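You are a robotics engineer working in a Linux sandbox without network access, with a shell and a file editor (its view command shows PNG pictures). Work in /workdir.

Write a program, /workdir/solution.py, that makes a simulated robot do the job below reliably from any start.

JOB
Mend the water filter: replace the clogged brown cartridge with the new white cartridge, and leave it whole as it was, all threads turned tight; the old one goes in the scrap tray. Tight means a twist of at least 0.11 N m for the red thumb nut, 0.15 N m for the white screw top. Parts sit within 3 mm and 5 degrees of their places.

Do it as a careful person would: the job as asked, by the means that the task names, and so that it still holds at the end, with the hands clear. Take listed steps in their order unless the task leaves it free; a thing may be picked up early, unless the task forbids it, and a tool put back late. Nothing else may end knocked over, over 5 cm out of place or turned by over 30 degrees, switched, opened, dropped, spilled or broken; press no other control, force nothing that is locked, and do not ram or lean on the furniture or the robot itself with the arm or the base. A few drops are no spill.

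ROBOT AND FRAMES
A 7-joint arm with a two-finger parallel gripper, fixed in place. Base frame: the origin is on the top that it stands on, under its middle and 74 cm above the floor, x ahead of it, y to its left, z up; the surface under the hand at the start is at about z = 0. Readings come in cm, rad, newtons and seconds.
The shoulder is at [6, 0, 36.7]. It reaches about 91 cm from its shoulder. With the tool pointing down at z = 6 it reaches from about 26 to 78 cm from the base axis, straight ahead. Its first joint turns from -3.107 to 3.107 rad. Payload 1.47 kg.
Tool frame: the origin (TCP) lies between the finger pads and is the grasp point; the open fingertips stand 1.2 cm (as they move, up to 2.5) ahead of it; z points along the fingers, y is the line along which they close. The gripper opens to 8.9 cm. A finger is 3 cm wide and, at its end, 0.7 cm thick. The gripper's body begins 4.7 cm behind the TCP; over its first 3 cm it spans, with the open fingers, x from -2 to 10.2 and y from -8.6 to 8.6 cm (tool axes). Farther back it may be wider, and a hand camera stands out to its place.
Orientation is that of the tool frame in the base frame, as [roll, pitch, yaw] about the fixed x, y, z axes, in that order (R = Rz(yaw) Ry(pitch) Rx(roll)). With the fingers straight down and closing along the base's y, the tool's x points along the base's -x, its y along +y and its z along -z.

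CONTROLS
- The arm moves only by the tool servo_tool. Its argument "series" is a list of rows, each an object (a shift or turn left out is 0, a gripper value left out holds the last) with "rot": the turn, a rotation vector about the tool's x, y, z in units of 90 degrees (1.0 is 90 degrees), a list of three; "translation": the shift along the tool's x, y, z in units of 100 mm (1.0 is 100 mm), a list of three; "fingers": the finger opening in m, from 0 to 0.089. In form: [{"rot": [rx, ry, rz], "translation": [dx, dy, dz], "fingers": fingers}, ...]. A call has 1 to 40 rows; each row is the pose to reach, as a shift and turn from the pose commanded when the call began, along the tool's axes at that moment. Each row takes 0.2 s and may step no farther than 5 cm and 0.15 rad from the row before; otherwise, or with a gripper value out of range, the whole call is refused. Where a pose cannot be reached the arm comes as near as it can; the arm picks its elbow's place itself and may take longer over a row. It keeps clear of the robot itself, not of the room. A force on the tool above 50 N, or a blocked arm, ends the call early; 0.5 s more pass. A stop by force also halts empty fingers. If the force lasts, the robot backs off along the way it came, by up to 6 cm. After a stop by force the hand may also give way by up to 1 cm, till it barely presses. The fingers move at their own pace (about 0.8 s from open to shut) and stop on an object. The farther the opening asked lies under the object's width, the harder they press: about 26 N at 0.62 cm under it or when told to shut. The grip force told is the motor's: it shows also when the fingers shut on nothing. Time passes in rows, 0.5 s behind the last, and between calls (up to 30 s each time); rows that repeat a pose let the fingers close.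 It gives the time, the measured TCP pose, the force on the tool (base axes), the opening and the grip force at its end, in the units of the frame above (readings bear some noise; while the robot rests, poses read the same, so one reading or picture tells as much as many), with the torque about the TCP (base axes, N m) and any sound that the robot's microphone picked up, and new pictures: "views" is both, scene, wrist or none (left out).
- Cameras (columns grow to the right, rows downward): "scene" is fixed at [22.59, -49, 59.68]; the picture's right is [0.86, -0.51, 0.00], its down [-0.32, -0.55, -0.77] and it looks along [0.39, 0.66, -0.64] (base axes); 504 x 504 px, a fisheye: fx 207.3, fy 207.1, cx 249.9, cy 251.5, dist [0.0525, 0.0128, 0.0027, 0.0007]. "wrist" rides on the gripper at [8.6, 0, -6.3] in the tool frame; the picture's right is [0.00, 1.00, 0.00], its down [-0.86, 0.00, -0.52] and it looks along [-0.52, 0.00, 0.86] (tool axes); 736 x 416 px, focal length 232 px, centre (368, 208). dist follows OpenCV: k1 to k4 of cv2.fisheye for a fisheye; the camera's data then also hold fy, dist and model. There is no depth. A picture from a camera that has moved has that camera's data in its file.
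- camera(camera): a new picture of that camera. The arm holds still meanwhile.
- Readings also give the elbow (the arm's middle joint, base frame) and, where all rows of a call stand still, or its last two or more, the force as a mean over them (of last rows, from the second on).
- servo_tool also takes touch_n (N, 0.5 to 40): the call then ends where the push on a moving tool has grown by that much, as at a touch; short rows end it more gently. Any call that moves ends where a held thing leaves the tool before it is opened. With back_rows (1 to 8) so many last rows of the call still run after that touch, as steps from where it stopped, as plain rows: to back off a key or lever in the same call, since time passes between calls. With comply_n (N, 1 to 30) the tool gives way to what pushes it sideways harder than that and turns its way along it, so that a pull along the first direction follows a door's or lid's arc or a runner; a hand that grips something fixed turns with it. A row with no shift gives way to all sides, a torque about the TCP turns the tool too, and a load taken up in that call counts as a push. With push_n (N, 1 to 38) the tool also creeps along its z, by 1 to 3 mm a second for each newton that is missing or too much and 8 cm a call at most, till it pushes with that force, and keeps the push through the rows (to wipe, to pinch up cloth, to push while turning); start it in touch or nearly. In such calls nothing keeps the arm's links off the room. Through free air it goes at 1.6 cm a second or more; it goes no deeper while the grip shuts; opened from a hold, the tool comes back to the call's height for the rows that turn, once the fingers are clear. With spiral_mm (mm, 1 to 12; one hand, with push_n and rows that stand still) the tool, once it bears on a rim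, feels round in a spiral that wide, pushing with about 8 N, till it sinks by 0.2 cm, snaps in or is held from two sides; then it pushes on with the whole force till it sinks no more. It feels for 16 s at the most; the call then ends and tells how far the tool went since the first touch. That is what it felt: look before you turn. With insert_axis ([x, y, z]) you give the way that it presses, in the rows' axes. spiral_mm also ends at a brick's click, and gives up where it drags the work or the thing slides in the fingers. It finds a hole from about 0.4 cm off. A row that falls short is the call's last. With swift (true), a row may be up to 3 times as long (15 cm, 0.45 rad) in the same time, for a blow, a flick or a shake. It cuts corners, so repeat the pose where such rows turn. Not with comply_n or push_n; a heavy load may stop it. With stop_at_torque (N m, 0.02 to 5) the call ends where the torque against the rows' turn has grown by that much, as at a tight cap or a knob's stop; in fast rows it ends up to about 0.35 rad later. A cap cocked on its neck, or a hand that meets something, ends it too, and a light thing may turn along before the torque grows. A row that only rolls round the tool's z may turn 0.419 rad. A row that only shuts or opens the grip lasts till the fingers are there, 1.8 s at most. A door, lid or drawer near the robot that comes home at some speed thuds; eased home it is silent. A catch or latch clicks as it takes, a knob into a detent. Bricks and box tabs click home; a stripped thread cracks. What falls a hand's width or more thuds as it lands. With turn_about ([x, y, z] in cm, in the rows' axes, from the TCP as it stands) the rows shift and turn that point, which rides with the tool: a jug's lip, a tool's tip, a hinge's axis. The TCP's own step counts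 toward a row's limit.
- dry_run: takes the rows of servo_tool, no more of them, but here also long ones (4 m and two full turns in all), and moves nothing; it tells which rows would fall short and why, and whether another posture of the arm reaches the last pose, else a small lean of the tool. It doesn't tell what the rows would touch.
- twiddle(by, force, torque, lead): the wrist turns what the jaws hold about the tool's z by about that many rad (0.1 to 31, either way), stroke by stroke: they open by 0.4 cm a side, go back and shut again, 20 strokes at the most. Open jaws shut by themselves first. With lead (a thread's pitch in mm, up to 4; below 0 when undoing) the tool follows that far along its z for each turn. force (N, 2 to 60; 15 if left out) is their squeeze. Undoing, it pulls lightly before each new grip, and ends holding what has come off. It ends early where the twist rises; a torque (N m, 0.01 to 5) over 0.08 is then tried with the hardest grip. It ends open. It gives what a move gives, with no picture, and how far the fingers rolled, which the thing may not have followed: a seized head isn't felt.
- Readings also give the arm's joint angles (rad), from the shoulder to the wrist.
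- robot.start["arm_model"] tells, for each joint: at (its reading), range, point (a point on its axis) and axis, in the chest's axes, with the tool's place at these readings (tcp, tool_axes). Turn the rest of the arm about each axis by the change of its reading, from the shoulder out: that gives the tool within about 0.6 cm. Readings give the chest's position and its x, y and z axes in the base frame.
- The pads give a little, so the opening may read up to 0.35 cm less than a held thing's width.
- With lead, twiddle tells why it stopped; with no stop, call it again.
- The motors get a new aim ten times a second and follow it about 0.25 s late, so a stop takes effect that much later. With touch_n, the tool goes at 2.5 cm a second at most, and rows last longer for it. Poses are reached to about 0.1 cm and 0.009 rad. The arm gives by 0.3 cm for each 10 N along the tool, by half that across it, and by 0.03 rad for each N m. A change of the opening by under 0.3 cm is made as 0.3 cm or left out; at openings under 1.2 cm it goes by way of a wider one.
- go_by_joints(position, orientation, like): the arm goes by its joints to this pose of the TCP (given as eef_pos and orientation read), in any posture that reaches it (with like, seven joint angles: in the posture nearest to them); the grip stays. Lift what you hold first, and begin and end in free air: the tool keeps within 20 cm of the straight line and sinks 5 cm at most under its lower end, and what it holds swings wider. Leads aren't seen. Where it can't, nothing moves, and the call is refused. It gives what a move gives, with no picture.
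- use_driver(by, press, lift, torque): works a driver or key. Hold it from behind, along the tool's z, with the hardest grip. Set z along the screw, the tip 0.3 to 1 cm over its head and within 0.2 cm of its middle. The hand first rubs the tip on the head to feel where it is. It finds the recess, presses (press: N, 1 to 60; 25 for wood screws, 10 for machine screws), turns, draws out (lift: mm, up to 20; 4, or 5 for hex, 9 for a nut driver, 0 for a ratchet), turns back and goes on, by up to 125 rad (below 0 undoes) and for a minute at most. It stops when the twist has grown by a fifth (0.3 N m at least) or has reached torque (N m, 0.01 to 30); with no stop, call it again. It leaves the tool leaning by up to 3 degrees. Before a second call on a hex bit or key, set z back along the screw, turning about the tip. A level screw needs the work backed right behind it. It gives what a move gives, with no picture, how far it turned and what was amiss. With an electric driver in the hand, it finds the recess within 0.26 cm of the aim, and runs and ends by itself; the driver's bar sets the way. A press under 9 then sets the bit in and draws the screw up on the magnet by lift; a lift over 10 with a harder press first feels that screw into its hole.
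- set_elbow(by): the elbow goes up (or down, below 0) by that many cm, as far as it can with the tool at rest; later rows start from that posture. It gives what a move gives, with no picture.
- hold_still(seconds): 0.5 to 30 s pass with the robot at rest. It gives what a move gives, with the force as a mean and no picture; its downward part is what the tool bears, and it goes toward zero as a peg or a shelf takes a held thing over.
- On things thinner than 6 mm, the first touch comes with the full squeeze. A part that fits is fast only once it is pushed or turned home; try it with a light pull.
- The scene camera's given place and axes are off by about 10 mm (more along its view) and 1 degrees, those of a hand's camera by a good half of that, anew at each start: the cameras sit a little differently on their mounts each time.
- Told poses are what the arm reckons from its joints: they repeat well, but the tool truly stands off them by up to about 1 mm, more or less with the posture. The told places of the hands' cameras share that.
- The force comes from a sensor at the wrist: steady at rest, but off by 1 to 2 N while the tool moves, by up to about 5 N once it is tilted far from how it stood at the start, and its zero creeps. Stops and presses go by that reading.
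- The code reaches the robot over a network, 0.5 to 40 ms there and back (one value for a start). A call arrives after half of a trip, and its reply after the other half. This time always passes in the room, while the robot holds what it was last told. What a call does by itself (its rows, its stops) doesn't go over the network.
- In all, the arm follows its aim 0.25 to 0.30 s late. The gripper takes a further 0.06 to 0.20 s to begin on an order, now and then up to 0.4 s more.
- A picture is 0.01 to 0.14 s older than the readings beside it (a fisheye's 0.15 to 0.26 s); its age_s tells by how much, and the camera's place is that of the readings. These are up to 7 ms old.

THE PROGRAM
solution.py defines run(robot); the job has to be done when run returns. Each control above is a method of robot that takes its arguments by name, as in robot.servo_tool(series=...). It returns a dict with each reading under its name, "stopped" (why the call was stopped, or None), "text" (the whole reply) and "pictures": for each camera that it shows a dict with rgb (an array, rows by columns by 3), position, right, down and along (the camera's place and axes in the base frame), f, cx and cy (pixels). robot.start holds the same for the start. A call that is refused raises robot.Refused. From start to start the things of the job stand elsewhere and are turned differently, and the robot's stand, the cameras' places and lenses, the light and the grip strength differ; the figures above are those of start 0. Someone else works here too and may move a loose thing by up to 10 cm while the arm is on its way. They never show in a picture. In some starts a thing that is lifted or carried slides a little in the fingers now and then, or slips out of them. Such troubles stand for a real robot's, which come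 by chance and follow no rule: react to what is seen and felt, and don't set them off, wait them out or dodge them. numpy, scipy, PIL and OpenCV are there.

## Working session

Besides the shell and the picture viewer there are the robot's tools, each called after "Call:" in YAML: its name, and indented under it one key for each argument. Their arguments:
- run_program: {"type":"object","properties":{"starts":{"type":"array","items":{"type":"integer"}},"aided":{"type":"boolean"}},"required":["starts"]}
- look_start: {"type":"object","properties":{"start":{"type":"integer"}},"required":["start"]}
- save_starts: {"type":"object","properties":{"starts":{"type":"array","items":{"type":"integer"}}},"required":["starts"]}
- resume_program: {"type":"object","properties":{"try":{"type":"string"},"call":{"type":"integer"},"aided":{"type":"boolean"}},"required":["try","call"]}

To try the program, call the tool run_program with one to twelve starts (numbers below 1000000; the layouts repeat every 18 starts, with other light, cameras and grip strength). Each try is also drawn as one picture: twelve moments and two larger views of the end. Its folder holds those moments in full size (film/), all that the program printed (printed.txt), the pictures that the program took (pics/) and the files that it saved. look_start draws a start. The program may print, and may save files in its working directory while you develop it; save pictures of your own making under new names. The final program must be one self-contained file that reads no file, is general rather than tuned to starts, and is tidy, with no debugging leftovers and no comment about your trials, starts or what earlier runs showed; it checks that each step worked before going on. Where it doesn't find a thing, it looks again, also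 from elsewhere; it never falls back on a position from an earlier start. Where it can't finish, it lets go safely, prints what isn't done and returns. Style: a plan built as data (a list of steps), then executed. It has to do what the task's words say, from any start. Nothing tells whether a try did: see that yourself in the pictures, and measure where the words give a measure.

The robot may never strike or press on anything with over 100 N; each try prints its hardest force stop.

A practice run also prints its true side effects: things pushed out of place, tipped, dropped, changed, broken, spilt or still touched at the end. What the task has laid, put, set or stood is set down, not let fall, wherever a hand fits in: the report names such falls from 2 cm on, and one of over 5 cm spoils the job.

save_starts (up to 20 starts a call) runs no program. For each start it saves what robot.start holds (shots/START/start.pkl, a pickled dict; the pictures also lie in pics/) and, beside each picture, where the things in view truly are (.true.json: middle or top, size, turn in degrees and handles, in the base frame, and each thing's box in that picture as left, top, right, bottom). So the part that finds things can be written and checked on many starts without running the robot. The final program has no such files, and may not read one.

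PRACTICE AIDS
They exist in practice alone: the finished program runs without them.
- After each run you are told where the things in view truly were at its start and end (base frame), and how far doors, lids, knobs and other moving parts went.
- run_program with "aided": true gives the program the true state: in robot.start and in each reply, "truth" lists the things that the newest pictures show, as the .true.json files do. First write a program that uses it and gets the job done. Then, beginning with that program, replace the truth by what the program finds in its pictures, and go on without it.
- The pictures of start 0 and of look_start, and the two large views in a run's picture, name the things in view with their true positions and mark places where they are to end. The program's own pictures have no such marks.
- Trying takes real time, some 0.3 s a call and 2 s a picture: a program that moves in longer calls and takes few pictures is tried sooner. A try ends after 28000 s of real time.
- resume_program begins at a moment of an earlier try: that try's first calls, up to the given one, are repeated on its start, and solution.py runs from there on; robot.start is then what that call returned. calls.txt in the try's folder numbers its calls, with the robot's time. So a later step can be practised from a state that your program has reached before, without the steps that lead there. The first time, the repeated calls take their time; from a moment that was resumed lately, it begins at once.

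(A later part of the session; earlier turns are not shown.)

```bash
cd /workdir; cat src/i_job.py
```

```text
# ---------------------------------------------------------------- the job

class Job:
    """The steps of the job.  A held part is moved by the place of its bottom's middle."""

    OVER_ROD = ROD_TIP + 2.0

    def __init__(self, robot):
        self.arm, self.scene = Arm(robot), Scene()
        self.pilot = Pilot(self.arm, self.scene)
        self.eyes = Eyes(self.arm, self.scene, self.pilot)
        self.hold = None  # the pose, in the tool's frame, of the part that is held or about to be
        self.hold_seen = False
        self.last_seen = {}
        self.lanes = []  # balls that the hand will fill later on, which parked parts keep clear of

    # ---- handling

    @property
    def bottom(self):
        return (self.arm.pose @ self.hold).p

    def move(self, place, step=3.0, touch=None):
        """Brings the part upright to a place; tells whether a touch ended the move."""
        R = self.arm.aim.R
        R = tilt_to(R @ self.hold.R[:, 2]).T @ R
        return self.arm.slide(Pose(place - R @ self.hold.p, R), step, touch)

    def options(self, place, hover, cost=0.0, headings=HEADINGS):
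        """The tool's poses that have the part upright at a place and at the hover height over it."""
        grasp = self.hold.inverse()
        return [(cost, upright(place, h) @ grasp, upright(at_height(place, hover), h) @ grasp) for h in headings]

    def bear(self, part, hold):
        self.hold = hold
        self.pilot.load = hold.apply(part.shape.hull(0.1)) if self.arm.holding else np.zeros((0, 3))

    def open_for(self, part):
        if len(self.pilot.load):
            self.last_seen[part] = self.bottom
        self.arm.open(part.width + 2.2)
        self.bear(part, self.hold or part.grasp(0).inverse())

    def look_at_hold(self, part):
        """A picture, from which the held part's pose in the fingers is corrected."""
        arm, view = self.arm, self.eyes.look()
        if not arm.holding:
            return view
        hold, leaning = self.eyes.find_hold(view, part, self.hold), arm.aim
        if leaning.R[2, 2] > -0.93 and not (hold and alike(hold, self.hold)):
            # A leaning hand sees the part against the room; against the table its outline is surer.
            plumb = Pose(leaning.p + 4 * UP, hand_axes(bearing(leaning.R[:, 0])))
            if self.pilot.can_slide(plumb):
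                arm.slide(plumb)
                hold = self.eyes.find_hold(self.eyes.look(), part, self.hold)
                arm.slide(leaning)
        self.hold_seen = hold is not None
        self.bear(part, hold or self.hold)
        view.in_the_way = [view.tool.apply(self.pilot.load)]
        return view

    def well_held(self, part):
        return alike(self.hold, part.grasp(0).inverse(), 0.65, 0.09)

    def lower(self, place, expected):
        """Lowers the part at a place until it touches; gives the height of its bottom, or None without a touch."""
        if self.bottom[2] < expected + 0.9 or not self.move(at_height(place, expected + 0.7), 0.5, touch=4):
            if not self.move(at_height(place, expected - 0.6), 0.15, touch=3):
                return None
        return self.bottom[2]

    def come_over_rod(self, part, height):
        """Takes the hand over the rod, such that it can go down till the part is at this height."""
        scene = self.scene
        for _ in range(3):
            if self.pilot.approach(self.options(at_height(scene.filter, height), self.OVER_ROD), ["rod"]) is None:
                raise Trouble("the hand has no room at the filter")
            view = self.look_at_hold(part)
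            place = self.eyes.find_base(view)
            if place is not None and not part.lean:  # a leaning hand sees too little of the base to place it well
                scene.filter = place
            if place is not None and apart(place, scene.filter) < 0.5:
                self.move(at_height(scene.filter, self.OVER_ROD))
                return view
            self.eyes.hunt_filter()
        raise Trouble("the filter is not where it was seen")

    def centre_on_rod(self, part):
        """Centres the open hand on a threaded part."""
        place = self.eyes.find_base(self.eyes.look())
        if place is not None:
            self.scene.filter = place
        self.move(at_height(self.scene.filter, np.clip(self.bottom[2], part.seat, part.seat + part.travel)))

    def take_off(self, part):
        """Takes the uppermost part off the rod."""
        height = self.scene.stack[part]
        self.hold, self.last_seen[part] = None, self.scene.filter
        self.open_for(part)
        self.come_over_rod(part, height)
        if self.move(at_height(self.scene.filter, height), 0.6, touch=5):
            raise Trouble(f"the hand met something on its way to the {part.name}")
        if part.pitch:
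            self.unscrew(part)
        elif not self.arm.grip(part.width):
            raise Trouble(f"the {part.name} was not gripped")
        self.bear(part, self.hold)
        del self.scene.stack[part]
        if self.scene.stack and part not in (TOP, COVER):
            self.work_loose(part, max(self.scene.stack, key=self.scene.stack.get))
        self.draw_up(part, self.OVER_ROD)

    def draw_up(self, part, height):
        if self.arm.slide(self.arm.aim.shifted((height - self.bottom[2]) * UP), 0.6, touch=8):
            self.open_for(part)
            raise Trouble(f"the {part.name} sticks on the rod")

    def work_loose(self, part, beneath):
        """Lifts a part a little and rocks it for as long as the one beneath clings to it: the rod peels that off."""
        for _ in range(30):
            self.draw_up(part, part.seat + part.travel + 1.2)
            clings = self.eyes.clings(self.eyes.look(), beneath, self.bottom[2] - part.seat)
            if clings is False:
                return
            straight, pivot = self.arm.aim, self.bottom
            for R in (turn(angle * level(bearing(straight.R[:, 0]))) for angle in (0.07, -0.07, 0.07, -0.07, 0.0)):
                self.arm.slide(Pose(pivot + R @ (straight.p - pivot), R @ straight.R))
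        if clings:
            self.lower(self.scene.filter, part.seat)
            self.open_for(part)
            raise Trouble(f"the {beneath.name} clings to the {part.name}")

    def unscrew(self, part):
        for _ in range(8):
            if "come off" in self.arm.twiddle(-2, part, torque=0.5):
                self.arm.holding = True
                return
            self.centre_on_rod(part)
        raise Trouble(f"the {part.name} does not come off its thread")

    def grasps(self, part):
        """Options for gripping a loose part: as it is needed next or, failing that, at another lean."""
        pose, options = self.scene.loose[part], []
        poses, ways = [pose], ((part, 8.0 * (part is OLD)), (replace(part, lean=0.0), 7.0), (replace(part, lean=0.4), 7.5))
        if pose.R[2, 2] < 0.7:
            ways = ((replace(part, lean=LEAN, grip=max(part.grip, 3.1)), 0.0),)
            poses += [pose @ Pose(part.shape.height * UP, turn([np.pi, 0, 0]))] * (part in EITHER_WAY_UP)
        for pose, (way, cost), heading in product(poses, ways, HEADINGS):
            work = pose @ way.grasp(heading + bearing(pose.R[2]))
            options.append((cost + 4 * abs(work.R[2, 1]), work, work.shifted(-7 * work.R[:, 2])))
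        return options

    def pick(self, part):
        """Picks a loose part up."""
        scene, arm = self.scene, self.arm
        self.open_for(part)
        if part in scene.loose:
            self.last_seen[part] = scene.middle(part)
        if part not in scene.loose or not self.eyes.sight(part):
            self.eyes.hunt(part, self.last_seen[part])
        grasps = self.grasps(part)
        work = self.pilot.approach(grasps, [part]) or self.pilot.approach(grasps, [part, "tray"], least=-0.8)
        if work is None:
            raise Trouble(f"the hand has no room at the {part.name}")
        hover = arm.aim
        if arm.slide(work, 0.6, touch=5) or not arm.grip(part.width):
            self.open_for(part)
            arm.slide(hover)
            raise Trouble(f"the {part.name} was not gripped")
        self.bear(part, self.squared(part, arm.pose.inverse() @ scene.loose.pop(part)))
        arm.lift(0.6)
        arm.slide(hover, 1.5)

    @staticmethod
    def squared(part, hold):
        """A part's pose in the fingers, once they have centred it and put its axis square to their closing."""
        middle, axis = hold.apply(part.shape.height / 2 * UP) * [1, 0, 1], unit(hold.R[:, 2] * [1, 0, 1])
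        if part in EITHER_WAY_UP and axis[2] > 0:
            axis = -axis
        return Pose(middle - part.shape.height / 2 * axis, np.column_stack([np.cross([0, -1, 0], axis), [0, -1, 0], axis]))

    def fetch(self, part):
        if not self.arm.holding:
            self.take_off(part) if part in self.scene.stack else self.pick(part)

    def release(self, part, floor):
        self.scene.loose[part] = upright(at_height(self.bottom, floor))
        self.open_for(part)
        self.arm.lift(7)

    def set_down(self, part, place):
        """Sets the held part down at a place and lifts the hand off it; tells whether it met the floor there."""
        height = self.lower(place, place[2])
        if height is None or abs(height - place[2]) > 0.5:
            self.move(at_height(place, place[2] + 6))
            return False
        self.release(part, place[2])
        return True

    def parking(self, part, spacing):
        """Places on bare table, out of the way of the work, with their costs."""
        scene, table = self.scene, self.scene.table
        tall = 7 if part is COVER else 0
        reach, way = apart(table.cells, self.eyes.shoulder), apart(table.cells, scene.filter)
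        gaps = [(ndimage.distance_transform_edt(table.bare), 6 + tall / 2), (table.room[..., 6], 10),
                (scene.off_stand(table.cells), 10), (way - 9, 8 + tall), (apart(table.cells, scene.tray) - 9, 5 + tall)]
        gaps += [(apart(table.cells, scene.middle(other)), (14 if other in (COVER, NEW) else 9) + tall)
                 for other in scene.loose]
        gaps += [(apart(table.cells, place), 10) for place in scene.shunned]
        free = np.all([gap > spacing * least for gap, least in gaps], axis=0) & (reach > 30) & (reach < 68)
        free[1::2] = free[:, 1::2] = False
        cost = 0.08 * np.abs(way - 17 - 2 * tall) + 0.03 * np.abs(reach - 46)
        for x, y, z, radius in self.lanes:
            aside = np.maximum(apart(table.cells, np.array([x, y])) - part.shape.radius, 0)
            cost += 3 * (np.hypot(aside, max(z - part.shape.height, 0)) < radius + 2.5)
        return list(zip(table.cells[free], cost[free]))

    def come_over_table(self, part):
        """Takes the held part over a free place at which the hand can also grip it as it should; gives the place."""
        def options(places):
            return [option for place, cost in places for option in self.options(place, 6, cost, HEADINGS[::2])]

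        for spacing in (1.0, 0.7):
            places, hold = self.parking(part, spacing), self.hold
            if not self.well_held(part):
                self.bear(part, part.grasp(0).inverse())
                places = [((work @ self.hold).p, cost)
                          for cost, work, _, _ in self.pilot.rank(options(places), part.width + 3, ())]
                self.bear(part, hold)
            if self.pilot.approach(options(places)):
                return at_height(self.bottom, 0)
        return None

    def park(self, part):
        """Stands the held part on the table or, where the hand can't have it upright there, lays it down."""
        for _ in range(4):
            place, hold = self.come_over_table(part), self.hold
            if place is None:
                break
            self.look_at_hold(part)
            if alike(self.hold, hold):
                self.move(at_height(place, 6))
                if self.set_down(part, place):
                    return
                self.scene.shunned.append(place)
        self.bear(part, part.grasp(0).inverse())
        place = self.come_over_table(part)
        if place is None:
            raise Trouble(f"no place was found for the {part.name}")
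        self.move(place - 0.4 * UP, 0.3, touch=3)
        self.release(part, 0.0)

    def thread(self, part):
        """Lowers the held part onto the rod, feeling for the way where it stops short, and lets go."""
        place, rest = self.scene.filter, part.seat + part.travel
        stop = self.lower(place, ROD_TIP - part.mouth)
        for _ in range(5):
            stop = stop or self.lower(place, rest)
            if stop is None:
                raise Trouble(f"the {part.name} found no seat")
            if self.caught() if part is TOP else stop < rest + 0.3:
                self.scene.stack[part] = rest
                self.open_for(part)
                return
            if part is not TOP:
                place, stop = self.feel_way(part, place, stop, rest)
            elif self.arm.feel_round():
                place, stop = self.bottom, None
            else:
                break
        raise Trouble(f"the {part.name} does not go down the rod")

    def feel_way(self, part, middle, block, rest):
        """Tries places around till the part passes a block; gives the place that did and the height of a new stop."""
        on_tip = block + part.mouth > ROD_TIP - 0.4
        rings = ((0.17, 6), (0.33, 10), (0.5, 14)) if on_tip else ((0.1, 6), (0.2, 8), (0.3, 10))
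        for shift in np.vstack([ring(radius, np.arange(count) * 2 * np.pi / count) for radius, count in rings]):
            self.arm.lift(0.4)
            if not self.move(at_height(middle + shift, block + 0.3), 0.15, touch=6):
                stop = self.lower(middle + shift, block - 0.1)
                if stop is None or stop < max(block - 0.35, rest + 0.3):
                    return middle + shift, stop
        self.move(at_height(middle, block + 0.1))
        if block > rest + 0.8 or part is COVER:
            raise Trouble(f"the {part.name} finds no way down the rod")
        return middle, rest  # it is on its seat, and has slid in the fingers

    def caught(self):
        """Tells whether the rod's tip is in the held part's hole: lifted a little, the part still can't go sideways."""
        arm, start = self.arm, self.arm.aim
        arm.lift(0.2)
        touched = arm.slide(arm.aim.shifted(0.6 * start.R[:, 1]), 0.15, touch=3)
        arm.slide(start.shifted(0.2 * UP))
        arm.slide(start)
        return touched

    def tighten(self, part):
        """Turns a threaded part down till it is tight twice in a row."""
        self.hold, tight = part.grasp(0).inverse(), 0
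        for _ in range(12):
            self.centre_on_rod(part)
            tight = tight + 1 if "rose" in self.arm.twiddle(2, part, part.twist) else 0
            if self.arm.opening < part.width - 0.5:
                raise Trouble(f"the {part.name} is not on its thread")
            if tight == 2:
                self.scene.stack[part] = part.seat
                return
        raise Trouble(f"the {part.name} does not get tight")

    def recover(self, part):
        """After a mishap: lifts the hand clear and finds out whether the part is on the rod."""
        arm, scene = self.arm, self.scene
        if part is None or arm.holding and apart(self.bottom, scene.filter) > 3:
            return
        if not arm.holding:
            self.open_for(part)
        self.pilot.rise(self.OVER_ROD + part.grip)
        if not arm.holding and part not in scene.loose and apart(self.last_seen[part], scene.filter) < 12:
            scene.stack.pop(part, None)
            self.hold = part.grasp(0).inverse()
            height = self.eyes.height_on_rod(self.come_over_rod(part, part.seat), part, part.seat, ROD_TIP)
            if height is not None:
                scene.stack[part] = part.seat if height < part.seat + 0.4 else height

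    # ---- steps

    def survey(self, _):
        """Finds the things, and the room that the leaning hand will need at them."""
        scene = self.scene
        self.eyes.survey()
        self.hold, balls = OLD.grasp(0).inverse(), hand_balls(OLD.width + 2.2)
        for options, ignore in ((self.options(at_height(scene.filter, OLD.seat), self.OVER_ROD), "rod"),
                                (self.options(at_height(scene.tray, TRAY_FLOOR), 12), "tray"), (self.grasps(NEW), NEW)):
            for _, work, _, _ in self.pilot.rank(options, OLD.width + 2.2, [ignore])[:1]:
                self.lanes += np.column_stack([work.apply(balls[:, :3]), balls[:, 3]]).tolist()

    def set_aside(self, part):
        if part not in self.scene.loose:
            self.fetch(part)
            self.park(part)

    def discard(self, part):
        scene, eyes = self.scene, self.eyes
        self.fetch(part)
        just_seen = False
        for _ in range(4):
            place = at_height(scene.tray, TRAY_FLOOR)
            if self.pilot.approach(self.options(place, 12), ["tray"]) is None:
                self.park(part)
                raise Trouble("the hand has no room at the tray")
            if not eyes.sight_tray([self.look_at_hold(part)]) and not just_seen:
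                just_seen = eyes.sight_tray(eyes.views_around(place, 38), within=40)
            elif apart(scene.tray, place) < 2.5 and self.set_down(part, at_height(scene.tray, TRAY_FLOOR)):
                self.move(at_height(self.bottom, 12))
                if eyes.sight_tray([eyes.look()]) and apart(scene.middle(part), scene.tray) > 4.5:
                    raise Trouble(f"the {part.name} stands beside the tray")
                return
        raise Trouble(f"the {part.name} could not be set in the tray")

    def bring(self, part):
        """Brings a part over the rod; one that sits badly in the fingers is set down and gripped anew."""
        for count in range(4):
            self.fetch(part)
            if self.well_held(part):
                self.come_over_rod(part, part.seat)
                if self.well_held(part) and (self.hold_seen or count):
                    return
            elif count:
                self.scene.shunned.append(self.last_seen[part])
            self.park(part)
        raise Trouble(f"the {part.name} sits badly in the fingers")

    def fit(self, part):
        if self.scene.stack.get(part, np.inf) > part.seat + part.travel + 0.3:
            self.bring(part)
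            self.thread(part)
        elif part.pitch:
            self.come_over_rod(part, part.seat)
            self.move(at_height(self.scene.filter, self.scene.stack[part]), 0.6, touch=5)
        if part.pitch:
            self.tighten(part)
        self.move(at_height(self.bottom, self.OVER_ROD))
        height = self.eyes.height_on_rod(self.eyes.look(), part, part.seat - 0.4, part.seat + 2.5)
        if height is not None and height > part.seat + 0.6:
            raise Trouble(f"the {part.name} is not down on its seat")

    def withdraw(self, _):
        self.pilot.rise(34)

    def let_go(self, part):
        """Sets down what is still held and lifts the hand clear."""
        if self.arm.holding:
            self.park(part)
        self.arm.open(8.9)
        self.withdraw(None)


PLAN = [
    ("survey the table", Job.survey, None),
    ("unscrew the top", Job.set_aside, TOP),
    ("take off the cover", Job.set_aside, COVER),
    ("unscrew the thumb nut", Job.set_aside, NUT),
    ("take off the pressure plate", Job.set_aside, PLATE),
    ("take off the carbon block", Job.set_aside, CARBON),
    ("take off the spacer", Job.set_aside, SPACER),
    ("put the brown cartridge in the scrap tray", Job.discard, OLD),
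    ("fit the white cartridge", Job.fit, NEW),
    ("fit the spacer", Job.fit, SPACER),
    ("fit the carbon block", Job.fit, CARBON),
    ("fit the pressure plate", Job.fit, PLATE),
    ("screw the thumb nut tight", Job.fit, NUT),
    ("fit the cover", Job.fit, COVER),
    ("screw the top tight", Job.fit, TOP),
    ("lift the hand clear", Job.withdraw, None),
]
ATTEMPTS = 6


def attempt(job, title, step, part):
    """Does a step, starting it again after a mishap; tells whether it got done."""
    for count in range(ATTEMPTS):
        try:
            if count:
                job.recover(part)
            step(job, part)
            return True
        except Trouble as trouble:
            print(f"{title}: {trouble}")
    return False


def run(robot):
    job = Job(robot)
    for index, (title, step, part) in enumerate(PLAN):
        if not attempt(job, title, step, part):
            try:
                job.let_go(part)
            except Trouble as trouble:
                print(f"letting go: {trouble}")
            print("Not done: " + "; ".join(entry[0] for entry in PLAN[index:]) + ".")
            return
    print("The filter is mended.")
```

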